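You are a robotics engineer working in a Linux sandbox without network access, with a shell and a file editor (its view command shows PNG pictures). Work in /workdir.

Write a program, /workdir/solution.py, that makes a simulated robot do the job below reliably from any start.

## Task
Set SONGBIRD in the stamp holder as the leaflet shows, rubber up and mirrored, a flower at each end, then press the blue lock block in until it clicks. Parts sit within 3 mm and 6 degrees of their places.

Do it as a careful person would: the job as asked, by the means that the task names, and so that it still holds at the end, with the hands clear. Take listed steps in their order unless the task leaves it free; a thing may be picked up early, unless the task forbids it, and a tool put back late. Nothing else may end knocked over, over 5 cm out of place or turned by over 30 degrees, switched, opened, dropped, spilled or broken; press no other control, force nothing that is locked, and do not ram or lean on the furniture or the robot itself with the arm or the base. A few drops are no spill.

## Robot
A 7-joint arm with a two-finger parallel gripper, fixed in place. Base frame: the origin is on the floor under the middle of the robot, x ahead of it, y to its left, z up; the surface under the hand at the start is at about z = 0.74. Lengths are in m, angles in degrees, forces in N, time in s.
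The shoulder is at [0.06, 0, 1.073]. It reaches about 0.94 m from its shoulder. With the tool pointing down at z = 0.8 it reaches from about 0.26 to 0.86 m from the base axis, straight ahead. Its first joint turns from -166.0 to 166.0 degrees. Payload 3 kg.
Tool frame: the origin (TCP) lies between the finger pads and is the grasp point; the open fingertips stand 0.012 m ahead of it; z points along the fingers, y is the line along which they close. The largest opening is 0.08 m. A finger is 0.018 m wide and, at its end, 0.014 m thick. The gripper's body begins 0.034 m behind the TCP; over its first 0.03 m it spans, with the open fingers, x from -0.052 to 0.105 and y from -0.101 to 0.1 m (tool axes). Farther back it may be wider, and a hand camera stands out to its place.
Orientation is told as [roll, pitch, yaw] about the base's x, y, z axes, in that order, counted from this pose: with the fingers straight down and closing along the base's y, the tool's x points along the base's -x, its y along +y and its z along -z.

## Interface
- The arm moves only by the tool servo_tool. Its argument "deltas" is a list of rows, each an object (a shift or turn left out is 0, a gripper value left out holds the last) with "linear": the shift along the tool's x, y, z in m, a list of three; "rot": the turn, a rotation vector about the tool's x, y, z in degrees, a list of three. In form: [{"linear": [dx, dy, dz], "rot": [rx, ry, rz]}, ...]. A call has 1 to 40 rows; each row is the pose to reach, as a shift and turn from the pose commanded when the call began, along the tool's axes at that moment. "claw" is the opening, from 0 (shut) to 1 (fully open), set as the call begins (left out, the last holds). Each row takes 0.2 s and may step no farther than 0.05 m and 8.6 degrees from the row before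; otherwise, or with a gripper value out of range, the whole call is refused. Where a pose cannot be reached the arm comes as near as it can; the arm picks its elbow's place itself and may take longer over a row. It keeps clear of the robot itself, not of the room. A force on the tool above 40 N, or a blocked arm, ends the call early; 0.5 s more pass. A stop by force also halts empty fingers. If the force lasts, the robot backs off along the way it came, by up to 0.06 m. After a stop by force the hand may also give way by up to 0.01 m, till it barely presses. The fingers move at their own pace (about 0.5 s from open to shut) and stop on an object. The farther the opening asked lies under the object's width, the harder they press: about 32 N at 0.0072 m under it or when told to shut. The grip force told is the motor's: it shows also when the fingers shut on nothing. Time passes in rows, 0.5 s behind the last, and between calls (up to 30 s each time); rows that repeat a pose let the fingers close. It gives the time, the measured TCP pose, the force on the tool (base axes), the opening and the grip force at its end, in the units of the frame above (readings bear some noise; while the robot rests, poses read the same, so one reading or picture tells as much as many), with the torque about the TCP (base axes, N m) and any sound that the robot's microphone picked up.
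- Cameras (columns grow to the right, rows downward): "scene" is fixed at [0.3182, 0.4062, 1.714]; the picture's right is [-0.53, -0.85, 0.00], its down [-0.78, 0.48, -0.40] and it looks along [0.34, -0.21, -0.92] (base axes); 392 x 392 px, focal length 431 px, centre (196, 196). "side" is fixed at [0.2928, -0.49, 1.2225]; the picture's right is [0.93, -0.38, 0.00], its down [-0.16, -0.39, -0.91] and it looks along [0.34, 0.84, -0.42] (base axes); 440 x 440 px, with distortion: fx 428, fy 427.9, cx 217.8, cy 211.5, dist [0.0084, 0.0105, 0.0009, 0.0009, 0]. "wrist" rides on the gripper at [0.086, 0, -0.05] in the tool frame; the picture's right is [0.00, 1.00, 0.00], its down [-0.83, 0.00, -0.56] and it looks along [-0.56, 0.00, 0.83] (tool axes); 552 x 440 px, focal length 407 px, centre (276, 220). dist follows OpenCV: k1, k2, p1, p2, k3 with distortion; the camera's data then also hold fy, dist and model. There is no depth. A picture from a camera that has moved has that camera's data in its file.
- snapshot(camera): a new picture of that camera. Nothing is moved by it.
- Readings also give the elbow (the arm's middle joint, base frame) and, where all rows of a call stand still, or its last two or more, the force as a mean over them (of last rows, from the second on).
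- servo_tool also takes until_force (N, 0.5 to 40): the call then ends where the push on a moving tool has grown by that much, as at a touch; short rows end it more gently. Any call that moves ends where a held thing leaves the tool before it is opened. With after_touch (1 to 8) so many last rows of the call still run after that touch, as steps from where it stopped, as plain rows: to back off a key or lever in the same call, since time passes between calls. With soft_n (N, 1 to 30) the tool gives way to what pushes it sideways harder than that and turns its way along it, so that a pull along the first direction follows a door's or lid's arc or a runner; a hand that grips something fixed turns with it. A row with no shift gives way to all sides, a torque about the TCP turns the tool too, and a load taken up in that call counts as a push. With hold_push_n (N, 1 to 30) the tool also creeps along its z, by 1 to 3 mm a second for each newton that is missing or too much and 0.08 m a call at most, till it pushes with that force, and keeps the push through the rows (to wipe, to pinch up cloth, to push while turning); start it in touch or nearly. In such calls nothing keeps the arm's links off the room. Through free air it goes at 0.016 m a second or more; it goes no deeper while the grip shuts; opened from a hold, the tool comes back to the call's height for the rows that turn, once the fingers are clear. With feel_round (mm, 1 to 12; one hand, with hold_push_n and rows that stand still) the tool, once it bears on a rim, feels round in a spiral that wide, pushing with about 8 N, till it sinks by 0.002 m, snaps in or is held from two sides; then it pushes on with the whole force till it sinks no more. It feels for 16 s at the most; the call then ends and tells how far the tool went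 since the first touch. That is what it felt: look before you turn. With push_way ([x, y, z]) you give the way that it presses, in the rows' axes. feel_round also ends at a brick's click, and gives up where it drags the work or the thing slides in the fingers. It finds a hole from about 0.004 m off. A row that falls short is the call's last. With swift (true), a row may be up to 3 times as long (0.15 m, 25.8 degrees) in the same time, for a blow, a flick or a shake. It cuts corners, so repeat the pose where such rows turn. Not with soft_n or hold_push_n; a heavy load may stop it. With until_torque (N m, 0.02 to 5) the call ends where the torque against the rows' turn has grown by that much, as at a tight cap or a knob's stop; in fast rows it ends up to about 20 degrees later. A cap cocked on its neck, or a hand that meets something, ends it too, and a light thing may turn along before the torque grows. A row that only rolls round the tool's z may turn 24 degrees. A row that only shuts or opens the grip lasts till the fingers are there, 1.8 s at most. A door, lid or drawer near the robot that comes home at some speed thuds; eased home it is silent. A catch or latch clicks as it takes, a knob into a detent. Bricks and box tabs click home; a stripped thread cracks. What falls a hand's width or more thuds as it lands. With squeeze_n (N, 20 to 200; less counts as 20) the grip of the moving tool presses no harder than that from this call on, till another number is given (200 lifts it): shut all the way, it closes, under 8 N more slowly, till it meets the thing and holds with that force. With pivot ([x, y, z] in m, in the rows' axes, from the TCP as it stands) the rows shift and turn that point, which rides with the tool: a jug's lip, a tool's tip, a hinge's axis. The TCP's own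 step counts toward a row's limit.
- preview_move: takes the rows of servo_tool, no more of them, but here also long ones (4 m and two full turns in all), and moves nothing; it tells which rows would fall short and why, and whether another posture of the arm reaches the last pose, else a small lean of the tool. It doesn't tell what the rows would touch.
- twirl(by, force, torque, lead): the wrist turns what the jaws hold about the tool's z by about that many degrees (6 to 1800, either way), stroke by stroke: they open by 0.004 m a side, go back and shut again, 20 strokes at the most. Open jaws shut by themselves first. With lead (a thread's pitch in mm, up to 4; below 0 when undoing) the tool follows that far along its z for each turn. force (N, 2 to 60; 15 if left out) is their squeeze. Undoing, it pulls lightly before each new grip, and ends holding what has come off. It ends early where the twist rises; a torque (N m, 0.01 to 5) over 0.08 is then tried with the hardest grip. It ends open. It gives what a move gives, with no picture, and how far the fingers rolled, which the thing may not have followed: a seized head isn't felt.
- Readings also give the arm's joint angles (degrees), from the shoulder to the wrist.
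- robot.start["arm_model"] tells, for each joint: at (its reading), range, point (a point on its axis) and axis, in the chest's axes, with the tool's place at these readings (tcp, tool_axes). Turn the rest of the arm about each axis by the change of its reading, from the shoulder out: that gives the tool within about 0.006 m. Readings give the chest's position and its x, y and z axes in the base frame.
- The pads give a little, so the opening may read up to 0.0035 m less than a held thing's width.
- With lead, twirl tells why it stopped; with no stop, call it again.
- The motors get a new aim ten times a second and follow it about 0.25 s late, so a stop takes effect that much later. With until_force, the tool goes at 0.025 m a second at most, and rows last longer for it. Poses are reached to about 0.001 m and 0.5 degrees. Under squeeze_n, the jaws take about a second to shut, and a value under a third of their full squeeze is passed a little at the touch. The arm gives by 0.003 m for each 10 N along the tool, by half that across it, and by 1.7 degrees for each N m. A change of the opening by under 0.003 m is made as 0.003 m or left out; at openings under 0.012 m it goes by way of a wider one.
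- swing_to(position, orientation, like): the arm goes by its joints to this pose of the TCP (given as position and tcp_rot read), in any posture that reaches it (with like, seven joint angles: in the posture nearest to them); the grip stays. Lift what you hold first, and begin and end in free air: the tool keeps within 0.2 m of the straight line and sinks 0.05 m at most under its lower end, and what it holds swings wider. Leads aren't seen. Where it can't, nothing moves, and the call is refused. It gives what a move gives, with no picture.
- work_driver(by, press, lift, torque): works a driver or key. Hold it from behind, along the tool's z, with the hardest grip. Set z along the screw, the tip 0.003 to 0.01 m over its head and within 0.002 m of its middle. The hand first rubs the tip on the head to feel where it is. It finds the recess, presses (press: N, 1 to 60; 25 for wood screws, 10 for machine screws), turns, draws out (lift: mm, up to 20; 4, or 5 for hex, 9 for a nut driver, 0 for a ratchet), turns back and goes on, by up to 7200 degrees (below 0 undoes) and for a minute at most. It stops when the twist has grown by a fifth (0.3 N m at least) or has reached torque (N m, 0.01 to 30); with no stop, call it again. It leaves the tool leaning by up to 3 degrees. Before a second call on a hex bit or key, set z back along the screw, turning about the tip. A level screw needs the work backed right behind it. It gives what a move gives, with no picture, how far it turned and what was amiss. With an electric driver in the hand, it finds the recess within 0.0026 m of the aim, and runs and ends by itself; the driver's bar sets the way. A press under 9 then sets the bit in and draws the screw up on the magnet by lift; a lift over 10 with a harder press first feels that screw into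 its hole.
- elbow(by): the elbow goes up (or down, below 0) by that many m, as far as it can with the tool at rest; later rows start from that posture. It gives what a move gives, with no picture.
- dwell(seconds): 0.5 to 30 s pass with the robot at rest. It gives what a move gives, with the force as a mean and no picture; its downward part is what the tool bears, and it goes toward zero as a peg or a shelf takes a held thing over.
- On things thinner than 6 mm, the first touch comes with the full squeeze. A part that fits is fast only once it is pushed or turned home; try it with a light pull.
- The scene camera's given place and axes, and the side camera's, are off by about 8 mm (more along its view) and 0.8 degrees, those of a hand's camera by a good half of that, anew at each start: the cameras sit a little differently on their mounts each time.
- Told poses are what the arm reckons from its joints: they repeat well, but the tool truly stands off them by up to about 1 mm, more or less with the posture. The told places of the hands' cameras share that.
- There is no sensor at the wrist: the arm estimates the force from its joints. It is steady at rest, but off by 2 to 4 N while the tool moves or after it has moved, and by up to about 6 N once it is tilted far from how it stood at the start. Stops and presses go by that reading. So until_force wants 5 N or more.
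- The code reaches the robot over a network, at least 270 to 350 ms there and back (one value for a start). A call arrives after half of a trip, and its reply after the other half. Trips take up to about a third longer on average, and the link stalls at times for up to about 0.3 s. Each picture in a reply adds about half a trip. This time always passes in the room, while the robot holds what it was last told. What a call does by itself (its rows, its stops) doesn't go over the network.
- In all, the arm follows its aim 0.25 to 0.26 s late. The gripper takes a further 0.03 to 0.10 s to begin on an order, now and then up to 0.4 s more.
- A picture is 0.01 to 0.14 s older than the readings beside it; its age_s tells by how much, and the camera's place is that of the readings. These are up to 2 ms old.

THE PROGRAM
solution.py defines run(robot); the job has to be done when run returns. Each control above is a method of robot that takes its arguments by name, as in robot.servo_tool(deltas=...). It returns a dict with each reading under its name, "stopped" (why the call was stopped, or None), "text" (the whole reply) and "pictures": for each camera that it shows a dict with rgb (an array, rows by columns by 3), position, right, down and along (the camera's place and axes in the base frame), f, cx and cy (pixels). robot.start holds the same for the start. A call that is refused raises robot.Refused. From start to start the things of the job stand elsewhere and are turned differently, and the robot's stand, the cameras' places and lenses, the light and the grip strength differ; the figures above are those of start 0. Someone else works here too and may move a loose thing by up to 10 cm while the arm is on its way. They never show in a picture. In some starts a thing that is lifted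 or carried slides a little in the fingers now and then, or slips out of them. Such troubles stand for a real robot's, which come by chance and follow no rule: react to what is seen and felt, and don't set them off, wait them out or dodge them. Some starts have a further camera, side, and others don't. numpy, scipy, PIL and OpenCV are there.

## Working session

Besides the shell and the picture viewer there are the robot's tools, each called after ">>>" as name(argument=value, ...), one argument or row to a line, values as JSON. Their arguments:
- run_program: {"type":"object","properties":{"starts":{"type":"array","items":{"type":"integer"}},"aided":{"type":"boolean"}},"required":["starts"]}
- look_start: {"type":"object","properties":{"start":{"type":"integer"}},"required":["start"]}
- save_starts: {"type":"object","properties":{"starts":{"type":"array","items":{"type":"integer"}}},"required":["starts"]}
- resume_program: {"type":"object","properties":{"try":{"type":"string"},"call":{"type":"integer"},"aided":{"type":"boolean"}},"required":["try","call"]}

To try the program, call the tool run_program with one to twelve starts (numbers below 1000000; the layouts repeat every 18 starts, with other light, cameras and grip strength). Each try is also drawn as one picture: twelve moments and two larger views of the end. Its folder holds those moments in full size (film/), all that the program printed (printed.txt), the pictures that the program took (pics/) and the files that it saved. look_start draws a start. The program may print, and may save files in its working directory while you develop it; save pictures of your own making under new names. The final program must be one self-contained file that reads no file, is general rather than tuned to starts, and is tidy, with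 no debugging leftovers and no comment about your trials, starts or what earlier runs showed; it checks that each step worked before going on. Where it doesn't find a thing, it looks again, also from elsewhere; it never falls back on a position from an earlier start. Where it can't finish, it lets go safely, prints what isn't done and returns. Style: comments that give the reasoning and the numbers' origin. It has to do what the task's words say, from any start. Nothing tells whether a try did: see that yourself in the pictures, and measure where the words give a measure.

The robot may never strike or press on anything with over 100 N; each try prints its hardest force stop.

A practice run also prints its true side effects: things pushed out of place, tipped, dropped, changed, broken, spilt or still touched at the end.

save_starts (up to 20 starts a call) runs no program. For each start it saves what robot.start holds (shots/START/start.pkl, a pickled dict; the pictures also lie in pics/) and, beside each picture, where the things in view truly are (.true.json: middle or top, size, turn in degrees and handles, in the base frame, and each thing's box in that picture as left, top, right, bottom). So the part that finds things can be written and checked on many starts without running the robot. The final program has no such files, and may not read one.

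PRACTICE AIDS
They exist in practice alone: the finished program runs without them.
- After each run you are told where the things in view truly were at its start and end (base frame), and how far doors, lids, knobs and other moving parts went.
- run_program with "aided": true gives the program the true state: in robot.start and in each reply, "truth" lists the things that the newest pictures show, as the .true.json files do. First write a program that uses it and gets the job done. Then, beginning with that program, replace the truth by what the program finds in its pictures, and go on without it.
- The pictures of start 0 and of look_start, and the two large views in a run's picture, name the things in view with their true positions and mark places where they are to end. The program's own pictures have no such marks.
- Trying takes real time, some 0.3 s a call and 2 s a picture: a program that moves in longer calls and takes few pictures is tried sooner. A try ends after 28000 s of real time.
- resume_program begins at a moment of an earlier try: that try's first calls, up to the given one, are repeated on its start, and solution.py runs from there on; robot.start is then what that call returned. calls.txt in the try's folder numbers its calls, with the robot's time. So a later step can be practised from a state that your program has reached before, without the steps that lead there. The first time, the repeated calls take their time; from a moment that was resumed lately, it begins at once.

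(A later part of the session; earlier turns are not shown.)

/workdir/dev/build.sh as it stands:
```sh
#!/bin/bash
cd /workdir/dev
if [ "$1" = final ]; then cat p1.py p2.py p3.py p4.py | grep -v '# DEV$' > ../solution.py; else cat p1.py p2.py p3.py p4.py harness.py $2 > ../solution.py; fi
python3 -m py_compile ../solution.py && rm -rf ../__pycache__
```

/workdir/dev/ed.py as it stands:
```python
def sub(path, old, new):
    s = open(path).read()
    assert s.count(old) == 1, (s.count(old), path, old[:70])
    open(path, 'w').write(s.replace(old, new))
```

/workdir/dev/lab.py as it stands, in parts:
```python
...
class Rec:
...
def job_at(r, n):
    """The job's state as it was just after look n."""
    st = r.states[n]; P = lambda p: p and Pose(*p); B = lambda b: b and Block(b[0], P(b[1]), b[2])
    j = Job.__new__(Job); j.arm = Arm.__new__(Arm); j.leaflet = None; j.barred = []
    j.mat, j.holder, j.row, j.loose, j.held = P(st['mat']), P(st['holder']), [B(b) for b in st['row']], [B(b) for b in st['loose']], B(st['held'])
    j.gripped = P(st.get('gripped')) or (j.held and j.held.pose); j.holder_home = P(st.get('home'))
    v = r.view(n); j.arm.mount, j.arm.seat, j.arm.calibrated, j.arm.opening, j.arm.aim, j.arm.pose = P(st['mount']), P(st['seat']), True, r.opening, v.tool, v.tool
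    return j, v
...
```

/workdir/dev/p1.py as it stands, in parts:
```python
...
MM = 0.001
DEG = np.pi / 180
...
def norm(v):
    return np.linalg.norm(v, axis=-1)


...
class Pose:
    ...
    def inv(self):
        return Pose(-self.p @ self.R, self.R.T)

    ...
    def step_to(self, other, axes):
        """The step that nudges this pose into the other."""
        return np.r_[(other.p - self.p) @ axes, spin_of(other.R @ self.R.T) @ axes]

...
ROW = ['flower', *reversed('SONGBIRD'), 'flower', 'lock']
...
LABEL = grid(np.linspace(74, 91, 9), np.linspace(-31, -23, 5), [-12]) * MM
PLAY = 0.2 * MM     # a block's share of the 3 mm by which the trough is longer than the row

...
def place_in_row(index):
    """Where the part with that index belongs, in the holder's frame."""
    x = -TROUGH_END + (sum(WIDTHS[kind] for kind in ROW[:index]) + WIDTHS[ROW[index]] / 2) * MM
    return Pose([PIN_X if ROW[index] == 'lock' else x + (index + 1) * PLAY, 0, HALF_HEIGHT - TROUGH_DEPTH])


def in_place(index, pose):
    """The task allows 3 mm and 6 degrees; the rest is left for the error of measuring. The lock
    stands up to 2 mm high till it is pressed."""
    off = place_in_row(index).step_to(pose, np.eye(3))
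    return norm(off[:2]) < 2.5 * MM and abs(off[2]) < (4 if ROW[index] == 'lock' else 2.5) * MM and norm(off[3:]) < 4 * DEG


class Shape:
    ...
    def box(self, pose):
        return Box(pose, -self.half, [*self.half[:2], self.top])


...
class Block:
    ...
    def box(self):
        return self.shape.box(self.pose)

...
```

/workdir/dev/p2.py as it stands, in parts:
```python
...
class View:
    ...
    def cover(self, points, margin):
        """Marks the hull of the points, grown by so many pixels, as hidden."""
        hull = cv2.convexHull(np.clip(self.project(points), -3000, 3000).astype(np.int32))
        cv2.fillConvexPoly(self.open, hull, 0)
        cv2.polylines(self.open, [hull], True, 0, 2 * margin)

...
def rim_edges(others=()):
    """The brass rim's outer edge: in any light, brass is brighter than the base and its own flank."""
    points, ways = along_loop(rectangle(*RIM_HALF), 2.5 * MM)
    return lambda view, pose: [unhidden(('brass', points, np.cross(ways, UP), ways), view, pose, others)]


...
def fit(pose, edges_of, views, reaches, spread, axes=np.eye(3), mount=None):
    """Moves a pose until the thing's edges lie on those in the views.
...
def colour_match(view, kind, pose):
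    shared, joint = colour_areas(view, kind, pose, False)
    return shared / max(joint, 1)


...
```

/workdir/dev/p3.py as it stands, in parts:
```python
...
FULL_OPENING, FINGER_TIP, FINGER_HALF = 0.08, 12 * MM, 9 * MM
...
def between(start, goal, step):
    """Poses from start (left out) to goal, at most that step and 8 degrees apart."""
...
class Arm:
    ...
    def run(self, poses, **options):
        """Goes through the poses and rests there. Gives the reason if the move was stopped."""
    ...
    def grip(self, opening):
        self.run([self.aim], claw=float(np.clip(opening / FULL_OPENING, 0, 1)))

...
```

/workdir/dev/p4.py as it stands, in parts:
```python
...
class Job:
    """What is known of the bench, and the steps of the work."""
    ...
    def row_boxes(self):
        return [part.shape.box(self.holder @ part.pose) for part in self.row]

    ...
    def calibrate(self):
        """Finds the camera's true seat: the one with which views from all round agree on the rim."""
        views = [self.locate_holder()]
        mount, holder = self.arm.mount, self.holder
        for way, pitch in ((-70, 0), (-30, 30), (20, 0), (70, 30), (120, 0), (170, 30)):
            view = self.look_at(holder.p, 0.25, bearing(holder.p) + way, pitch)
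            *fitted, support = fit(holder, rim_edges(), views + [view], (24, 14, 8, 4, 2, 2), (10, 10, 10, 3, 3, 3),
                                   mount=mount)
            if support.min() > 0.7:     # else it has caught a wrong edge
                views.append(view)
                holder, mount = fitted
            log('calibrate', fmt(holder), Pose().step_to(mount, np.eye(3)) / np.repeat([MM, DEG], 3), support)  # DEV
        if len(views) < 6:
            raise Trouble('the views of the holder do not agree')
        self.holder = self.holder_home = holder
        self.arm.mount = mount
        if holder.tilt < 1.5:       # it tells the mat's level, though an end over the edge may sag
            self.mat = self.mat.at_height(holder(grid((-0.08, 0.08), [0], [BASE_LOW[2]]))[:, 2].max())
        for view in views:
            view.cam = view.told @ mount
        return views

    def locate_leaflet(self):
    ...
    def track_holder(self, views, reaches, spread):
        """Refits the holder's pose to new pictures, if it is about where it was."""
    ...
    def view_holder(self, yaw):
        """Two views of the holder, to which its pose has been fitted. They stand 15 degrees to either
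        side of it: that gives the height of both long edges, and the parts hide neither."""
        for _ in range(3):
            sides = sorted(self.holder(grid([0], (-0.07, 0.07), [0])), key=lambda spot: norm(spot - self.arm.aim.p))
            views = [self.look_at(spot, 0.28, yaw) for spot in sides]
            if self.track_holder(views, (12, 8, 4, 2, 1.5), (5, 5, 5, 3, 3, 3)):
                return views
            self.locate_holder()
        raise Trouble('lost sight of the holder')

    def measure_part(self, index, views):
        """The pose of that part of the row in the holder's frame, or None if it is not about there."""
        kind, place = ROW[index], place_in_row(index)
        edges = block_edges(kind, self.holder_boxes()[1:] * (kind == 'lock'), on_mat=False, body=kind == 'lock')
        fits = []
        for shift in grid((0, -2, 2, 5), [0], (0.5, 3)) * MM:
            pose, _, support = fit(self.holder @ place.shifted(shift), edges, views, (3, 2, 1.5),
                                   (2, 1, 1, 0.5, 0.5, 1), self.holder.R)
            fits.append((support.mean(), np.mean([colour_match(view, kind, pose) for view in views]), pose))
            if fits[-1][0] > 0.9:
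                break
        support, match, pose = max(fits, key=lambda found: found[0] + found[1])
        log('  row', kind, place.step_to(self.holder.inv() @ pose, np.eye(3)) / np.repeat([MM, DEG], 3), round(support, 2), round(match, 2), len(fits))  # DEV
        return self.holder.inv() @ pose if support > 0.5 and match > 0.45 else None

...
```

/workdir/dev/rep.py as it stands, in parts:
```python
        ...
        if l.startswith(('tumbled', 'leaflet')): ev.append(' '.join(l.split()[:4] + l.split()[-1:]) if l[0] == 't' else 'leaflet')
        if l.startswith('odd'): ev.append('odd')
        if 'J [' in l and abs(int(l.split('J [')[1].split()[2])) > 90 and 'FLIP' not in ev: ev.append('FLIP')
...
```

View /workdir/start0/pics/000_side.png

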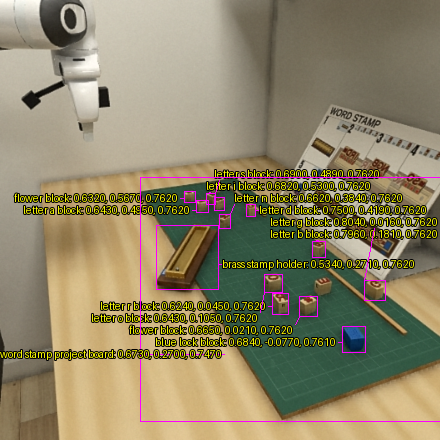

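```bash
cd /workdir/dev; python3 - <<'EOF'
from ed import sub
sub('p1.py', '''    """The task allows 3 mm and 6 degrees; the rest is left for the error of measuring. The lock
    stands up to 2 mm high till it is pressed."""
    off = place_in_row(index).step_to(pose, np.eye(3))
    return norm(off[:2]) < 2.5 * MM and abs(off[2]) < (4 if ROW[index] == 'lock' else 2.5) * MM and norm(off[3:]) < 4 * DEG
''', '''    """The task allows 3 mm and 6 degrees; the rest is left for the error of measuring. The lock
    stands up to 2 mm high till it is pressed."""
    off = place_in_row(index).step_to(pose, np.eye(3))
    highest = (4 if ROW[index] == 'lock' else 2.5) * MM
    return norm(off[:2]) < 2.7 * MM and abs(off[2]) < highest and norm(off[3:]) < 4 * DEG
''')
sub('p1.py', "PLAY = 0.2 * MM     # a block's share of the 3 mm by which the trough is longer than the row",
             "PLAY = 0.2 * MM     # a block's share of the 2.3 mm that are left between the plain end and the lock")
EOF
cat > t23.py <<'EOF'
exec(open('lab.py').read())
out=[]
def log(*a): out.append(a)
for st in (13,19,24,25,29,14,17,33,34):
    r=Rec(18,st)
    idx=[i for i,l in enumerate(r.log) if l.startswith('  row flower') and r.log[i-1].startswith('holder')]
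    for i in idx:
        ns=[int(l.split('#')[1]) for l in r.log[:i] if 'look #' in l][-2:]
        j,v=job_at(r,ns[1]); views=[job_at(r,ns[0])[1],v]
        if j.held:
            for w in views: w.cover(j.held.shape.box(w.tool@j.held.pose).corners(),5)
        j.track_holder(views,(12,8,4,2,1.5),(5,5,5,3,3,3))
        for k in range(len(j.row)):
            p=j.measure_part(k,views)
            if not p or not in_place(k,p) or out[-1][3]<0.7 or out[-1][4]<0.55: print(st,ns,*out[-1], p and in_place(k,p))
rows=[o for o in out if o[0]=='  row']; print(len(rows), np.percentile([o[3] for o in rows],[0,1,10,50]), np.percentile([o[4] for o in rows],[0,1,10,50]), np.percentile([o[2][2] for o in rows],[0,1,50,99,100]))
EOF
time python3 t23.py
cat > x6.py <<'EOF'

# ---- stress: forced drops
_rng = np.random.default_rng(int(time.time())); _follow = Job.follow; _drops = [0]
def _follow2(s, corners, step=0.04, **o):
    if s.held and _drops[0] < 4 and 'until_force' not in o:
        pts = [s.arm.aim] + corners; poses = [p for a, b in zip(pts, pts[1:]) for p in between(a, b, step)]
        k = int(_rng.integers(len(poses))); q = s.holder.inv()(poses[k].p)
        over = abs(q[0]) < .13 and abs(q[1]) < .06
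        if q[2] > 0.03 and _rng.random() < (0.16 if over else 0.1):
            _drops[0] += 1
            s.arm.run(poses[:k + 1]); w = s.arm.opening
            log('FORCED', s.held.kind, (q / MM).round())
            nxt = poses[min(k + 1, len(poses) - 1)]
            s.arm.run([nxt], claw=float((w + 5 * MM) / FULL_OPENING)); s.arm.grip(0)
            corners = [nxt]
    return _follow(s, corners, step, **o)
Job.follow = _follow2
EOF
./build.sh dev x6.py; sed -i "s/        if l.startswith('odd')/        if l.startswith('FORCED'): ev.append('\\\\n   ' + l)\n        if l.startswith('   unwind'): ev.append(l[3:70])\n        if l.startswith('odd')/; s/\[:900\]/[:1500]/" rep.py
```

```text
13 [336, 338]   row I [-0.37 -0.06  2.04  0.   -0.01 -0.01] 0.6 0.66 8 True
13 [430, 432]   row lock [ 1.35 -0.01  0.36 -0.   -0.03 -0.05] 0.69 0.69 8 True
19 [265, 267]   row flower [ 0.07 -0.2   0.44  0.    0.01 -0.04] 1.0 0.48 1 True
25 [263, 265]   row B [ 5.89  0.24  0.36 -0.05  0.01 -0.31] 1.0 0.82 7 False
29 [300, 302]   row I [-0.32 -0.2   0.58  0.01 -0.   -0.02] 0.57 0.54 8 True
29 [313, 315]   row I [ 0.31 -0.11  0.38  0.01  0.01  0.01] 0.57 0.53 8 True
14 [161, 163]   row I [-0.54 -0.46  0.65  0.02  0.02 -0.09] 0.58 0.64 8 True
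14 [340, 342]   row D [-0.76 -0.27  0.88 -0.06  0.01 -0.15] 0.69 0.72 8 True
14 [340, 342]   row I [ 0.02 -0.17  2.15  0.01 -0.    0.01] 0.68 0.64 8 True
17 [257, 259]   row I [-0.08  0.51  0.44 -0.04  0.    0.03] 0.6 0.62 8 True
17 [283, 285]   row I [-0.09  0.35  0.75 -0.03  0.   -0.12] 0.57 0.62 8 True
17 [355, 357]   row I [-0.5   0.27  0.56 -0.01  0.02  0.09] 0.57 0.59 8 True
34 [181, 183]   row D [ 0.26  0.1   0.35 -0.05  0.02  0.08] 0.69 0.64 8 True
34 [181, 183]   row R [-0.45 -0.39  0.29  0.03 -0.01  0.2 ] 0.68 0.6 8 True
34 [181, 183]   row I [-0.28  0.08  2.16 -0.01  0.    0.06] 0.57 0.48 8 True
34 [263, 265]   row D [-0.76  0.15  0.38 -0.11  0.01  0.01] 0.69 0.65 8 True
34 [263, 265]   row I [ 0.01  0.03  0.58 -0.01 -0.03 -0.03] 0.57 0.52 8 True
34 [299, 301]   row flower [-0.29  0.2   0.01 -0.02  0.01 -0.06] 0.68 0.62 8 True
34 [299, 301]   row D [-1.44  0.2   0.3  -0.08  0.01  0.12] 0.68 0.68 8 True
34 [299, 301]   row R [-0.45 -0.25  0.26  0.03  0.   -0.16] 0.69 0.63 8 True
34 [299, 301]   row I [-1.73  0.1   0.48 -0.01  0.01 -0.03] 0.57 0.53 8 True
34 [299, 301]   row N [-0.21  0.45  0.18 -0.02 -0.   -0.14] 0.56 0.54 8 True
34 [299, 301]   row O [-1.25  0.16  0.38 -0.03  0.01  0.  ] 0.67 0.57 8 True
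34 [324, 326]   row I [-1.32  0.11  0.6   0.    0.01  0.03] 0.57 0.53 8 True
34 [346, 348]   row I [-1.29  0.06  0.49 -0.02  0.01 -0.07] 0.57 0.52 8 True
34 [368, 370]   row I [-1.43  0.04  0.57 -0.    0.01 -0.08] 0.63 0.54 8 True
839 [0.56 0.57 0.88 1.  ] [0.48 0.54 0.63 0.73] [-0.07  0.1   0.5   2.03  2.16]
real	0m14.642s
user	0m13.969s
sys	0m0.840s
```

```bash
cd /workdir/dev; python3 - <<'EOF'
from ed import sub
sub('p4.py', '''            if self.track_holder(views, (12, 8, 4, 2, 1.5), (5, 5, 5, 3, 3, 3)):
                return views
''', '''            if self.track_holder(views, (12, 8, 4, 2, 1.5), (5, 5, 5, 3, 3, 3)):
                for view in views:      # the arm's own error differs between them by up to 1 mm
                    seen = fit(self.holder, rim_edges(self.row_boxes()), [view], (3, 1.5), (1, 1, 1, 0.1, 0.1, 0.1))[0]
                    view.cam = self.holder @ seen.inv() @ view.cam
                return views
''')
sub('t23.py', '''        for k in range(len(j.row)):''', '''        for view in views:
            seen = fit(j.holder, rim_edges(j.row_boxes()), [view], (3, 1.5), (1, 1, 1, 0.1, 0.1, 0.1))[0]
            view.cam = j.holder @ seen.inv() @ view.cam
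        for k in range(len(j.row)):''')
EOF
time python3 t23.py; ./build.sh dev x6.py
```

```text
19 [265, 267]   row flower [-0.03 -0.23  0.53  0.    0.01 -0.05] 1.0 0.37 1 None
25 [263, 265]   row B [ 6.12  0.25  0.31 -0.03  0.01 -0.44] 1.0 0.83 7 False
839 [0.76 0.88 0.98 1.  ] [0.37 0.59 0.65 0.75] [0.12 0.26 0.48 0.9  1.84]
real	0m12.588s
user	0m12.113s
sys	0m0.672s
```

```bash
cd /workdir/dev; python3 - <<'EOF'
from ed import sub
sub('p4.py', "np.mean([colour_match(view, kind, pose) for view in views]), pose))", "max(colour_match(view, kind, pose) for view in views), pose))")
sub('p4.py', "if support > 0.5 and match > 0.45 else None", "if support > 0.6 and match > 0.5 else None")
EOF
python3 t23.py; ./build.sh dev x6.py
```

```text
25 [263, 265]   row B [ 6.12  0.25  0.31 -0.03  0.01 -0.44] 1.0 0.87 7 False
839 [0.76 0.88 0.98 1.  ] [0.57 0.6  0.66 0.77] [0.12 0.26 0.48 0.91 1.84]
```

>>> run_program(
  starts=[13,19,25,24,0,2,4,5],
  aided=true,
)

```text
start 13: the program ran to its end; ended at 923 s after 427 calls; force stops 0; side effects: none; picture: runs/019_start13/film.png
truly, at the start (base frame, m): brass stamp holder middle [0.446, 0.433, 0.763], turned -38.0 degrees; flower block middle [0.31, 0.67, 0.762], turned -48.0 degrees; letter d block middle [0.52, 0.605, 0.762], turned -77.0 degrees; letter r block middle [0.685, 0.309, 0.762], turned -9.0 degrees; letter i block middle [0.441, 0.792, 0.762], turned -126.0 degrees; letter b block middle [0.65, 0.436, 0.762], turned -18.0 degrees; letter g block middle [0.777, 0.299, 0.762], turned -149.0 degrees; letter n block middle [0.443, 0.548, 0.762], turned -148.0 degrees; letter o block middle [0.631, 0.373, 0.762], turned 56.0 degrees; letter s block middle [0.487, 0.721, 0.762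], turned -63.0 degrees; flower block middle [0.735, 0.213, 0.762], turned -97.0 degrees; blue lock block middle [0.808, 0.255, 0.761], turned -168.0 degrees; letter a block middle [0.352, 0.628, 0.762], turned -45.0 degrees; word stamp project board middle [0.532, 0.49, 0.747], turned -45.0 degrees; letter t block middle [0.334, 0.759, 0.762], turned -49.0 degrees
truly, at the end (base frame, m): brass stamp holder middle [0.446, 0.433, 0.763], turned -38.0 degrees; flower block middle [0.31, 0.67, 0.762], turned -48.0 degrees; letter d block middle [0.391, 0.476, 0.78], turned -37.0 degrees; letter r block middle [0.366, 0.396, 0.753], turned 7.0 degrees; letter i block middle [0.441, 0.792, 0.762], turned -126.0 degrees; letter b block middle [0.65, 0.436, 0.762], turned -18.0 degrees; letter g block middle [0.777, 0.299, 0.762], turned -149.0 degrees; letter n block middle [0.443, 0.548, 0.762], turned -148.0 degrees; letter o block middle [0.631, 0.373, 0.762], turned 56.0 degrees; letter s block middle [0.487, 0.721, 0.762], turned -63.0 degrees; flower block middle [0.378, 0.486, 0.78], turned -38.0 degrees; blue lock block middle [0.808, 0.255, 0.761], turned -168.0 degrees; letter a block middle [0.352, 0.628, 0.762], turned -45.0 degrees; word stamp project board middle [0.532, 0.49, 0.747], turned -45.0 degrees; letter t block middle [0.334, 0.759, 0.762], turned -49.0 degrees; letter e block middle [0.716, 0.377, 0.762], turned -44.0 degrees
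R slipped out of the fingers
R slipped out of the fingers
R slipped out of the fingers
could not find R
R slipped out of the fingers
R is not where it was
found no way to grip R
R is not where it was
Not done: not in place are R, I, B, G, N, O, S, flower, lock.
Not done: the lock block has not clicked.

start 19: the program ran to its end; ended at 867 s after 496 calls; force stops 0; side effects: none; picture: runs/019_start19/film.png
truly, at the start (base frame, m): brass stamp holder middle [0.586, 0.165, 0.762], turned 176.0 degrees; flower block middle [0.643, 0.455, 0.762], turned -93.0 degrees; letter d block middle [0.756, 0.329, 0.762], turned 133.0 degrees; letter r block middle [0.643, -0.055, 0.762], turned -91.0 degrees; letter i block middle [0.819, 0.431, 0.762], turned 31.0 degrees; letter b block middle [0.809, 0.008, 0.762], turned -81.0 degrees; letter g block middle [0.825, -0.12, 0.762], turned 99.0 degrees; letter n block middle [0.707, 0.276, 0.762], turned 53.0 degrees; letter o block middle [0.629, -0.016, 0.762], turned -63.0 degrees; letter s block middle [0.723, 0.38, 0.762], turned -94.0 degrees; flower block middle [0.629, -0.144, 0.762], turned 89.0 degrees; blue lock block middle [0.762, -0.247, 0.761], turned 74.0 degrees; letter e block middle [0.723, -0.04, 0.762], turned -89.0 degrees; word stamp project board middle [0.673, 0.17, 0.747], turned -90.0 degrees
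truly, at the end (base frame, m): brass stamp holder middle [0.621, 0.166, 0.763], turned 176.0 degrees; flower block middle [0.558, 0.171, 0.78], turned -5.0 degrees; letter d block middle [0.69, 0.16, 0.78], turned 176.0 degrees; letter r block middle [0.673, 0.162, 0.78], turned 176.0 degrees; letter i block middle [0.659, 0.163, 0.78], turned 176.0 degrees; letter b block middle [0.645, 0.164, 0.78], turned 176.0 degrees; letter g block middle [0.627, 0.166, 0.78], turned 176.0 degrees; letter n block middle [0.609, 0.167, 0.78], turned 175.0 degrees; letter o block middle [0.591, 0.169, 0.78], turned 175.0 degrees; letter s block middle [0.574, 0.169, 0.78], turned 175.0 degrees; flower block middle [0.707, 0.16, 0.78], turned 175.0 degrees; blue lock block middle [0.538, 0.172, 0.779], turned -5.0 degrees; word stamp project board middle [0.673, 0.17, 0.747], turned -90.0 degrees; letter e block middle [0.723, -0.04, 0.762], turned -89.0 degrees; word stamp leaflet middle [0.943, 0.17, 0.873], turned -90.0 degrees; letter a block middle [0.643, 0.395, 0.762], turned -90.0 degrees
R slipped out of the fingers
R slipped out of the fingers
R slipped out of the fingers
R slipped out of the fingers
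Done: SONGBIRD is set and the lock block has clicked.

start 25: the program ran to its end; ended at 465 s after 250 calls; force stops 0; side effects: none; picture: runs/019_start25/film.png
truly, at the start (base frame, m): brass stamp holder middle [0.526, 0.237, 0.762], turned 11.0 degrees; flower block middle [0.654, 0.491, 0.762], turned -46.0 degrees; letter d block middle [0.747, 0.342, 0.762], turned -165.0 degrees; letter r block middle [0.623, 0.027, 0.762], turned 39.0 degrees; letter i block middle [0.723, 0.49, 0.762], turned -87.0 degrees; letter b block middle [0.761, 0.138, 0.762], turned -6.0 degrees; letter g block middle [0.813, -0.059, 0.762], turned 48.0 degrees; letter n block middle [0.678, 0.338, 0.762], turned -122.0 degrees; letter o block middle [0.644, 0.102, 0.762], turned -51.0 degrees; letter s block middle [0.748, 0.435, 0.762], turned -85.0 degrees; flower block middle [0.664, -0.044, 0.762], turned 34.0 degrees; blue lock block middle [0.741, -0.157, 0.761], turned 32.0 degrees; letter a block middle [0.643, 0.445, 0.762], turned -90.0 degrees
truly, at the end (base frame, m): brass stamp holder middle [0.55, 0.237, 0.762], turned 11.0 degrees; flower block middle [0.465, 0.221, 0.778], turned 11.0 degrees; letter d block middle [0.625, 0.15, 0.758], turned 179.0 degrees; letter r block middle [0.623, 0.027, 0.762], turned 39.0 degrees; letter i block middle [0.723, 0.49, 0.762], turned -87.0 degrees; letter b block middle [0.761, 0.138, 0.762], turned -6.0 degrees; letter g block middle [0.813, -0.059, 0.762], turned 48.0 degrees; letter n block middle [0.678, 0.338, 0.762], turned -122.0 degrees; letter o block middle [0.644, 0.102, 0.762], turned -51.0 degrees; letter s block middle [0.748, 0.435, 0.762], turned -85.0 degrees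; flower block middle [0.664, -0.044, 0.762], turned 34.0 degrees; blue lock block middle [0.741, -0.157, 0.761], turned 32.0 degrees; word stamp project board middle [0.673, 0.22, 0.747], turned -90.0 degrees; letter e block middle [0.723, 0.01, 0.762], turned -89.0 degrees; letter a block middle [0.643, 0.445, 0.762], turned -90.0 degrees; word stamp leaflet middle [0.943, 0.22, 0.873], turned -90.0 degrees
D slipped out of the fingers
D slipped out of the fingers
D slipped out of the fingers
D slipped out of the fingers
D slipped out of the fingers
D slipped out of the fingers
D slipped out of the fingers
Not done: not in place are D, R, I, B, G, N, O, S, flower, lock.
Not done: the lock block has not clicked.

start 24: the program ran to its end; ended at 980 s after 529 calls; force stops 0; side effects: none; picture: runs/019_start24/film.png
truly, at the start (base frame, m): brass stamp holder middle [0.567, 0.25, 0.763], turned 43.0 degrees; flower block middle [0.64, 0.49, 0.762], turned -33.0 degrees; letter d block middle [0.759, 0.292, 0.762], turned 77.0 degrees; letter r block middle [0.67, -0.026, 0.762], turned 44.0 degrees; letter i block middle [0.808, 0.464, 0.762], turned 41.0 degrees; letter b block middle [0.742, 0.084, 0.762], turned -123.0 degrees; letter g block middle [0.797, -0.088, 0.762], turned -137.0 degrees; letter n block middle [0.666, 0.384, 0.762], turned 96.0 degrees; letter o block middle [0.63, 0.091, 0.762], turned 39.0 degrees; letter s block middle [0.711, 0.431, 0.762], turned -93.0 degrees; flower block middle [0.653, -0.12, 0.762], turned 99.0 degrees; blue lock block middle [0.768, -0.171, 0.761], turned -123.0 degrees
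truly, at the end (base frame, m): brass stamp holder middle [0.567, 0.25, 0.763], turned 43.0 degrees; flower block middle [0.504, 0.191, 0.78], turned -137.0 degrees; letter d block middle [0.516, 0.202, 0.78], turned 43.0 degrees; letter r block middle [0.529, 0.214, 0.78], turned 43.0 degrees; letter i block middle [0.539, 0.224, 0.78], turned 43.0 degrees; letter b block middle [0.55, 0.234, 0.78], turned 43.0 degrees; letter g block middle [0.563, 0.246, 0.78], turned 43.0 degrees; letter n block middle [0.576, 0.258, 0.78], turned 43.0 degrees; letter o block middle [0.589, 0.27, 0.78], turned 43.0 degrees; letter s block middle [0.601, 0.282, 0.78], turned 43.0 degrees; flower block middle [0.613, 0.293, 0.78], turned 43.0 degrees; blue lock block middle [0.628, 0.306, 0.779], turned 43.0 degrees; letter a block middle [0.631, 0.444, 0.762], turned -89.0 degrees; word stamp project board middle [0.666, 0.22, 0.747], turned -89.0 degrees; letter t block middle [0.708, 0.551, 0.762], turned -93.0 degrees; letter e block middle [0.721, 0.011, 0.762], turned -88.0 degrees
flower slipped out of the fingers
R slipped out of the fingers
I slipped out of the fingers
G slipped out of the fingers
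Done: SONGBIRD is set and the lock block has clicked.

start 0: the program ran to its end; ended at 1706 s after 858 calls; force stops 0; side effects: none; picture: runs/019_start0/film.png
truly, at the start (base frame, m): brass stamp holder middle [0.534, 0.271, 0.762], turned -125.0 degrees; flower block middle [0.632, 0.567, 0.762], turned 100.0 degrees; letter d block middle [0.75, 0.419, 0.762], turned 171.0 degrees; letter r block middle [0.624, 0.045, 0.762], turned -4.0 degrees; letter i block middle [0.682, 0.53, 0.762], turned 23.0 degrees; letter b block middle [0.796, 0.181, 0.762], turned 118.0 degrees; letter g block middle [0.804, 0.016, 0.762], turned -174.0 degrees; letter n block middle [0.662, 0.384, 0.762], turned -59.0 degrees; letter o block middle [0.643, 0.105, 0.762], turned -89.0 degrees; letter s block middle [0.69, 0.489, 0.762], turned -72.0 degrees; flower block middle [0.665, 0.021, 0.762], turned -79.0 degrees; blue lock block middle [0.684, -0.077, 0.761], turned -13.0 degrees; letter a block middle [0.643, 0.495, 0.762], turned -90.0 degrees; word stamp project board middle [0.673, 0.27, 0.747], turned -90.0 degrees
truly, at the end (base frame, m): brass stamp holder middle [0.561, 0.274, 0.763], turned -105.0 degrees; flower block middle [0.632, 0.567, 0.762], turned 100.0 degrees; letter d block middle [0.579, 0.342, 0.78], turned -105.0 degrees; letter r block middle [0.575, 0.325, 0.78], turned -105.0 degrees; letter i block middle [0.57, 0.309, 0.78], turned -106.0 degrees; letter b block middle [0.796, 0.181, 0.762], turned 118.0 degrees; letter g block middle [0.804, 0.016, 0.762], turned -174.0 degrees; letter n block middle [0.662, 0.384, 0.762], turned -59.0 degrees; letter o block middle [0.643, 0.105, 0.762], turned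 -89.0 degrees; letter s block middle [0.69, 0.489, 0.762], turned -72.0 degrees; flower block middle [0.584, 0.358, 0.78], turned -105.0 degrees; blue lock block middle [0.684, -0.077, 0.761], turned -13.0 degrees; letter t block middle [0.723, 0.6, 0.762], turned -94.0 degrees; letter a block middle [0.643, 0.495, 0.762], turned -90.0 degrees; word stamp project board middle [0.673, 0.27, 0.747], turned -90.0 degrees
I slipped out of the fingers
I slipped out of the fingers
could not find I
could not find I
could not find I
could not find I
could not find I
could not find I
could not find I
could not find I
Not done: not in place are I, B, G, N, O, S, flower, lock.
Not done: the lock block has not clicked.

start 2: the program ran to its end; ended at 2613 s after 1232 calls; force stops 0; side effects: none; picture: runs/019_start2/film.png
truly, at the start (base frame, m): brass stamp holder middle [0.463, 0.403, 0.763], turned 141.0 degrees; flower block middle [0.324, 0.683, 0.762], turned 115.0 degrees; letter d block middle [0.514, 0.554, 0.762], turned 48.0 degrees; letter r block middle [0.667, 0.301, 0.762], turned -46.0 degrees; letter i block middle [0.421, 0.766, 0.762], turned -128.0 degrees; letter b block middle [0.638, 0.475, 0.762], turned 65.0 degrees; letter g block middle [0.755, 0.326, 0.762], turned -43.0 degrees; letter n block middle [0.457, 0.56, 0.762], turned -25.0 degrees; letter o block middle [0.642, 0.357, 0.762], turned 23.0 degrees; letter s block middle [0.451, 0.673, 0.762], turned 96.0 degrees; flower block middle [0.719, 0.283, 0.762], turned -71.0 degrees; blue lock block middle [0.86, 0.278, 0.761], turned -110.0 degrees; letter a block middle [0.349, 0.621, 0.762], turned -45.0 degrees; letter t block middle [0.332, 0.752,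 0.762], turned -49.0 degrees; word stamp project board middle [0.529, 0.482, 0.747], turned -45.0 degrees
truly, at the end (base frame, m): brass stamp holder middle [0.463, 0.402, 0.763], turned 141.0 degrees; flower block middle [0.53, 0.348, 0.78], turned 141.0 degrees; letter d block middle [0.517, 0.358, 0.78], turned 141.0 degrees; letter r block middle [0.504, 0.369, 0.78], turned 141.0 degrees; letter i block middle [0.493, 0.379, 0.78], turned 141.0 degrees; letter b block middle [0.482, 0.388, 0.78], turned 141.0 degrees; letter g block middle [0.467, 0.399, 0.78], turned 141.0 degrees; letter n block middle [0.453, 0.411, 0.78], turned 142.0 degrees; letter o block middle [0.491, 0.39, 0.802], turned 44.0 degrees; letter s block middle [0.451, 0.673, 0.762], turned 96.0 degrees; flower block middle [0.672, 0.221, 0.762], turned -68.0 degrees; blue lock block middle [0.86, 0.278, 0.761], turned -110.0 degrees; letter t block middle [0.332, 0.752, 0.762], turned -49.0 degrees; letter a block middle [0.349, 0.621, 0.762], turned -45.0 degrees; word stamp project board middle [0.529, 0.482, 0.747], turned -45.0 degrees
flower is not where it was
I slipped out of the fingers
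I slipped out of the fingers
N slipped out of the fingers
O slipped out of the fingers
could not find O
could not find O
could not find O
could not find O
could not find O
found no way to grip O
could not find O
could not find I
could not find I
could not find I
Not done: not in place are I, B, G, N, O, S, flower, lock.
Not done: the lock block has not clicked.

start 4: the program ran to its end; ended at 1505 s after 736 calls; force stops 0; side effects: none; picture: runs/019_start4/film.png
truly, at the start (base frame, m): brass stamp holder middle [0.478, 0.34, 0.762], turned -119.0 degrees; flower block middle [0.384, 0.639, 0.762], turned -21.0 degrees; letter d block middle [0.552, 0.526, 0.762], turned -21.0 degrees; letter r block middle [0.772, 0.249, 0.762], turned -95.0 degrees; letter i block middle [0.477, 0.651, 0.762], turned -62.0 degrees; letter b block middle [0.715, 0.365, 0.762], turned 82.0 degrees; letter g block middle [0.856, 0.265, 0.762], turned 152.0 degrees; letter n block middle [0.501, 0.555, 0.762], turned -66.0 degrees; letter o block middle [0.646, 0.325, 0.762], turned -121.0 degrees; letter s block middle [0.517, 0.615, 0.762], turned 103.0 degrees; flower block middle [0.783, 0.19, 0.762], turned -43.0 degrees; blue lock block middle [0.871, 0.214, 0.761], turned -45.0 degrees
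truly, at the end (base frame, m): brass stamp holder middle [0.451, 0.314, 0.76], turned -124.0 degrees; flower block middle [0.499, 0.385, 0.782], turned 56.0 degrees; letter d block middle [0.49, 0.371, 0.781], turned -124.0 degrees; letter r block middle [0.48, 0.357, 0.78], turned -124.0 degrees; letter i block middle [0.472, 0.345, 0.779], turned -124.0 degrees; letter b block middle [0.715, 0.365, 0.762], turned 82.0 degrees; letter g block middle [0.856, 0.265, 0.762], turned 152.0 degrees; letter n block middle [0.501, 0.555, 0.762], turned -66.0 degrees; letter o block middle [0.646, 0.325, 0.762], turned -121.0 degrees; letter s block middle [0.517, 0.615, 0.762], turned 103.0 degrees; flower block middle [0.783, 0.19, 0.762], turned -43.0 degrees; blue lock block middle [0.871, 0.214, 0.761], turned -45.0 degrees; letter t block middle [0.407, 0.683, 0.762], turned -49.0 degrees; letter a block middle [0.424, 0.552, 0.762], turned -45.0 degrees; word stamp leaflet middle [0.789, 0.616, 0.873], turned -46.0 degrees; word stamp project board middle [0.604, 0.413, 0.747], turned -45.0 degrees
R slipped out of the fingers
I slipped out of the fingers
I slipped out of the fingers
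could not find N
could not find I
could not find I
could not find I
could not find I
Not done: not in place are I, B, G, N, O, S, flower, lock.
Not done: the lock block has not clicked.

start 5: the program ran to its end; ended at 1166 s after 623 calls; force stops 0; side effects: none; picture: runs/019_start5/film.png
truly, at the start (base frame, m): brass stamp holder middle [0.45, 0.419, 0.763], turned -59.0 degrees; flower block middle [0.33, 0.677, 0.762], turned -118.0 degrees; letter d block middle [0.537, 0.583, 0.762], turned 95.0 degrees; letter r block middle [0.67, 0.31, 0.762], turned -46.0 degrees; letter i block middle [0.371, 0.69, 0.762], turned 1.0 degrees; letter b block middle [0.638, 0.41, 0.762], turned 55.0 degrees; letter g block middle [0.741, 0.338, 0.762], turned 76.0 degrees; letter n block middle [0.402, 0.619, 0.762], turned -20.0 degrees; letter o block middle [0.567, 0.438, 0.762], turned 137.0 degrees; letter s block middle [0.419, 0.674, 0.762], turned -49.0 degrees; flower block middle [0.713, 0.267, 0.762], turned -43.0 degrees; blue lock block middle [0.809, 0.321, 0.761], turned -138.0 degrees; letter a block middle [0.352, 0.628, 0.762], turned -45.0 degrees; letter t block middle [0.334, 0.759, 0.762], turned -49.0 degrees
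truly, at the end (base frame, m): brass stamp holder middle [0.451, 0.42, 0.763], turned -59.0 degrees; flower block middle [0.407, 0.494, 0.78], turned -59.0 degrees; letter d block middle [0.415, 0.479, 0.78], turned -59.0 degrees; letter r block middle [0.424, 0.464, 0.78], turned -59.0 degrees; letter i block middle [0.432, 0.452, 0.78], turned -59.0 degrees; letter b block middle [0.439, 0.44, 0.78], turned -59.0 degrees; letter g block middle [0.447, 0.425, 0.78], turned -59.0 degrees; letter n block middle [0.457, 0.409, 0.78], turned -59.0 degrees; letter o block middle [0.467, 0.394, 0.78], turned -59.0 degrees; letter s block middle [0.476, 0.379, 0.78], turned -59.0 degrees; flower block middle [0.484, 0.365, 0.78], turned -59.0 degrees; blue lock block middle [0.493, 0.349, 0.779], turned 121.0 degrees; word stamp project board middle [0.533, 0.49, 0.747], turned -45.0 degrees; letter a block middle [0.352, 0.628, 0.762], turned -45.0 degrees; letter t block middle [0.335, 0.759, 0.762], turned -49.0 degrees; letter e block middle [0.716, 0.377, 0.762], turned -44.0 degrees
D slipped out of the fingers
D slipped out of the fingers
D slipped out of the fingers
found no way to grip D
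D slipped out of the fingers
could not find D
B is not where it was
G slipped out of the fingers
Done: SONGBIRD is set and the lock block has clicked.
```

```bash
cd /workdir/dev; python3 rep.py 19 | cut -c1-700
```

```text
019_start0 cpu 161.8 Not done | shift; 
   FORCED I [  5. -13.  50.]; #148 I slipped out of the fingers; odd; tumbled I 0.85 0.81 t55.8]; 
   FORCED I [-32.  -0.  44.]; #209 I slipped out of the fingers; odd; tumbled I 0.71 0.15 t107.3]; odd; tumbled I 0.43 1.0 t135.7]; odd; tumbled I 0.81 0.08 t90.9]; #296 could not find I; odd; tumbled I 0.63 0.25 t147.3]; odd; tumbled I 0.8 0.15 t108.0]; odd; tumbled I 0.71 0.06 t79.7]; odd; tumbled I 0.5 0.5 t158.9]; #375 could not find I; odd; tumbled I 0.75 0.1 t89.0]; odd; tumbled I 0.73 0.09 t94.1]; odd; tumbled I 0.84 0.06 t89.6]; odd; tumbled I 0.48 1.0 t146.9]; #456 could not find I; odd; tumbled I 0.75 0.27 t154.6]; odd; tumbled I 0.42 1.0 t126.8]; odd; tumbled I 0.47 0.7 t173.7]; odd; tumbled I 0.58 0.25 t89.4]; #534 could not find I; odd; tumbled I 0.7 0.18 t154.2]; odd; tumbled I
019_start2 cpu 239.7 Not done | #25 gone flower; #25 flower is not where it was; 
   FORCED I [ 254. -218.   43.]; #107 I slipped out of the fingers; odd; tumbled I 0.91 0.84 t89.1]; 
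   FORCED I [21. -1. 50.]; #160 I slipped out of the fingers; odd; tumbled I 0.94 0.88 t57.5]; 
   FORCED N [16.  0. 44.]; #279 N slipped out of the fingers; odd; tumbled N 0.81 0.88 t18.0]; 
   FORCED O [ 3.  0. 49.]; #352 O slipped out of the fingers; odd; tumbled O 0.49 0.27 t82.1]; odd; tumbled O 0.64 0.32 t164.2]; odd; tumbled O 0.71 0.19 t78.7]; #431 could not find O; odd; tumbled O 0.54 0.34 t85.5]; odd; tumbled O 0.74 0.26 t163.8]; odd; tumbled O 0.76 0.11 t70.4]; odd; tumbled O 0.39 0.08 t153.8]; #509 could not find O; odd; tumbled O 0.38 0.36 t85.0]; odd; tumbled O 0.63 0.16 t114.6]; odd; tumbled O 0.59 1.0 t82.0]; #586 could not find O; odd; tumbled O 0.48 0.35 t85.2]; odd; tumbled O 0.73 0.15 t81.8]; odd; tumbled O 0.59 0.19 t51.6]; odd; tumbled O 0.37 0.28 t169.6]; #665 could not find O; odd; tumbled O 0.38 0.31 t84.6]; odd; tumbled O 0.67 0.19 t171.6]; odd; tumbled 
019_start4 cpu 99.92 Not done | odd; odd; tumbled I 1.0 1.0 t90.7]; tumbled S 0.37 1.0 t149.3]; tumbled D 0.34 1.0 t141.7]; tumbled O 0.41 1.0 t126.6]; tumbled N 0.27 1.0 t146.3]; odd; odd; shift; 
   FORCED R [-48.   0.  45.]; #150 R slipped out of the fingers; odd; tumbled R 0.81 0.77 t3.1]; 
   FORCED I [-1.  1. 56.]; #230 I slipped out of the fingers; odd; tumbled I 0.8 0.66 t3.0]; 
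   FORCED I [30.  0. 57.]; #274 I slipped out of the fingers; odd; tumbled I 0.8 0.66 t3.5]; tumbled N 1.0 0.11 t95.6]; odd; tumbled N 0.41 1.0 t178.4]; #425 could not find N; #496 ROW BAD from 3; odd; tumbled I 0.7 0.09 t94.2]; odd; tumbled I 0.79 0.28 t146.4]; #558 could not find I; odd; tumbled I 0.67 0.11 t104.6]; odd; tumbled I 0.55 0.12 t97.7]; #621 could not find I; odd; tumbled I 0.68 0.11 t101.7]; odd; tumbled I 0.35 1.0 t129.7]; #682 could not find I; odd; tumbled I 0.7 0.15 t124.0]; #734 could not find I
019_start5 cpu 133.9 Done: SO | 
   FORCED D [-68.  -0.  45.]; #80 D slipped out of the fingers; odd; tumbled D 0.74 0.87 t17.0]; 
   FORCED D [-67.   6.  42.]; #97 D slipped out of the fingers; odd; tumbled D 0.71 0.87 t17.7]; 
   FORCED D [-67.   6.  42.]; #119 D slipped out of the fingers; odd; tumbled D 0.67 0.88 t19.9]; odd; tumbled D 1.0 0.08 t92.5]; leaflet; #174 found no way to grip D; odd; tumbled D 0.77 0.88 t20.5]; 
   FORCED D [-67.   0.  46.]; #205 D slipped out of the fingers; odd; tumbled D 0.69 0.87 t17.0]; odd; tumbled D 0.42 0.35 t162.5]; odd; tumbled D 0.64 0.87 t17.1]; #282 could not find D; odd; tumbled D 0.8 0.87 t16.7]; #306 slid -2,1,0; #374 B is not where it was; #409 G slipped out of the fingers; odd; tumbled G 0.89 0.79 t89.4]; tumbled lock 0.93 0.96 t0.1]; #613 snap 22
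019_start13 cpu 162.4 Not done | 
   FORCED R [173.  25.  50.]; #75 R slipped out of the fingers; 
   FORCED R [202. -26.  50.]; #102 R slipped out of the fingers; 
   FORCED R [-50.  -0.  50.]; #127 R slipped out of the fingers; odd; tumbled R 0.75 0.02 t175.4]; odd; tumbled R 0.36 0.71 t168.0]; odd; tumbled R 0.75 0.15 t169.0]; odd; tumbled R 0.59 0.68 t1.2]; odd; tumbled R 0.55 0.23 t162.3]; odd; tumbled R 0.58 0.38 t90.0]; #239 could not find R; odd; tumbled R 0.35 0.73 t167.8]; odd; tumbled R 0.56 0.18 t73.0]; odd; tumbled R 0.4 1.0 t145.2]; odd; tumbled R 0.78 0.88 t0.6]; 
   FORCED R [-50. -47. 151.]; #302 thud; #302 R slipped out of the fingers; odd; #327 R is not where it was; odd; tumbled R 0.3 0.65 t168.0]; odd; tumbled R 1.0 0.05 t85.3]; leaflet; #365 found no way to grip R; odd; tumbled R 0.56 0.09 t145.1]; odd; tumbled R 0.68 0.33 t85.5]; odd; tumbled R 0.34 0.64 t167.5]; odd; #425 R is not where it was
019_start19 cpu 38.58 Done: SO | shift; 
   FORCED R [ -1. 135.  49.]; #98 R slipped out of the fingers; odd; 
   FORCED R [-49.   0.  50.]; #126 R slipped out of the fingers; odd; tumbled R 0.78 0.85 t0.5]; 
   FORCED R [-50.  -0.  49.]; #142 R slipped out of the fingers; odd; tumbled R 0.8 0.85 t0.2]; 
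   FORCED R [ 49. -39. 187.]; #175 thud; #175 R slipped out of the fingers; odd; tumbled R 0.78 0.84 t90.3]; #226 slid 0,2,0; #282 slid 0,3,0; #486 snap 22
019_start24 cpu 57.24 Done: SO | odd; tumbled I 0.4 1.0 t157.2]; odd; 
   FORCED flower [-83.  -0.  51.]; #63 flower slipped out of the fingers; odd; tumbled flower 0.72 0.84 t1.9]; 
   FORCED R [-50.  -1.  44.]; #158 R slipped out of the fingers; odd; tumbled R 0.7 0.8 t1.8]; 
   FORCED I [133. -95.  68.]; #205 I slipped out of the fingers; odd; tumbled I 0.8 0.66 t89.7]; 
   FORCED G [ -77. -391.   51.]; #307 G slipped out of the fingers; odd; tumbled G 0.91 0.71 t89.5]; tumbled G 0.9 0.6 t89.4]; #359 slid -1,5,20; #517 snap 30
019_start25 cpu 39.11 Not done | shift; #65 D slipped out of the fingers; odd; tumbled D 0.77 0.92 t1.1]; #87 thud; #87 D slipped out of the fingers; odd; tumbled D 0.95 0.93 t179.4]; #109 slid -1,-2,0; 
   FORCED D [-87. 120.  52.]; #109 D slipped out of the fingers; odd; tumbled D 0.86 0.78 t90.0]; #144 slid 3,5,-0; 
   FORCED D [ 26. 128.  51.]; #162 D slipped out of the fingers; 
   FORCED D [-66.   0.  53.]; #187 D slipped out of the fingers; odd; tumbled D 0.71 0.91 t0.3]; 
   FORCED D [-41.  74. 152.]; #218 thud; #218 D slipped out of the fingers; odd; tumbled D 0.85 0.83 t54.3]; #245 D slipped out of the fingers
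```

```bash
cd /workdir/dev; python3 - <<'EOF'
import glob,re
n=0; picks=0
for d in sorted(glob.glob('/workdir/runs/01[0-9]_start*')):
    try: L=open(d+'/log.txt').read().split('\n')
    except OSError: continue
    if d.split('/')[-1][:3]=='017': continue
    for i,l in enumerate(L):
        if 'slipped out' in l and l.startswith('TROUBLE') and not any('FORCED' in x for x in L[i-8:i]):
            k=max(j for j in range(i) if L[j].startswith('pick'))
            mv=[x for x in L[k:i] if x.startswith('   move')]
            g=next(j for j,x in enumerate(mv) if "'claw': 0.0}" in x)
            t=lambda x: float(re.findall(r' t ([\d.]+) F',x)[0])
            print(d.split('/')[-1], l.split()[1], 'moves after grip', len(mv)-g-1, 'dt %.0f..%.0f'%(t(mv[-2])-t(mv[g]), t(mv[-1])-t(mv[g])), 'sights', sum(x.startswith('offset') for x in L[k:i]), mv[-1][8:36])
EOF
```

```text
015_start17 flower moves after grip 2 dt 2..4 sights 0 [537.7 159.8 827.5 y106.9 t1
015_start19 I moves after grip 2 dt 2..5 sights 0 [675.9 160.0 826.8 y-4.9 t17
015_start20 I moves after grip 3 dt 5..7 sights 0 [399.0 581.4 803.0 y39.9 t15
015_start20 N moves after grip 2 dt 2..5 sights 0 [509.3 365.2 826.9 y-39.2 t1
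015_start30 N moves after grip 2 dt 2..4 sights 0 [514.4 86.7 828.7 y-93.0 t17
015_start30 S moves after grip 1 dt 0..2 sights 0 [683.6 273.1 827.3 y119.7 t1
018_start14 G moves after grip 1 dt 0..2 sights 0 [708.6 -144.1 828.6 y-100.1 
018_start14 lock moves after grip 2 dt 2..7 sights 0 [610.1 109.1 827.7 y-56.6 t1
018_start17 O moves after grip 1 dt 0..2 sights 0 [611.4 -88.4 828.1 y-171.1 t
018_start19 lock moves after grip 2 dt 2..7 sights 0 [543.6 171.0 825.2 y175.3 t1
018_start24 S moves after grip 2 dt 2..5 sights 0 [611.9 291.4 825.9 y43.1 t17
018_start24 S moves after grip 1 dt 0..2 sights 0 [676.6 382.3 826.8 y-46.8 t1
018_start24 flower moves after grip 2 dt 2..4 sights 0 [524.8 210.0 827.4 y-136.8 t
018_start25 B moves after grip 3 dt 5..8 sights 0 [608.6 175.7 970.7 y-169.0 t
019_start25 D moves after grip 2 dt 2..7 sights 0 [609.5 249.3 827.2 y11.7 t17
019_start25 D moves after grip 2 dt 1..5 sights 0 [499.3 337.8 969.7 y-37.6 t1
019_start25 D moves after grip 2 dt 2..8 sights 0 [559.2 115.0 819.8 y134.8 t1
019_start5 G moves after grip 2 dt 2..6 sights 0 [420.6 470.3 826.4 y120.7 t1
```

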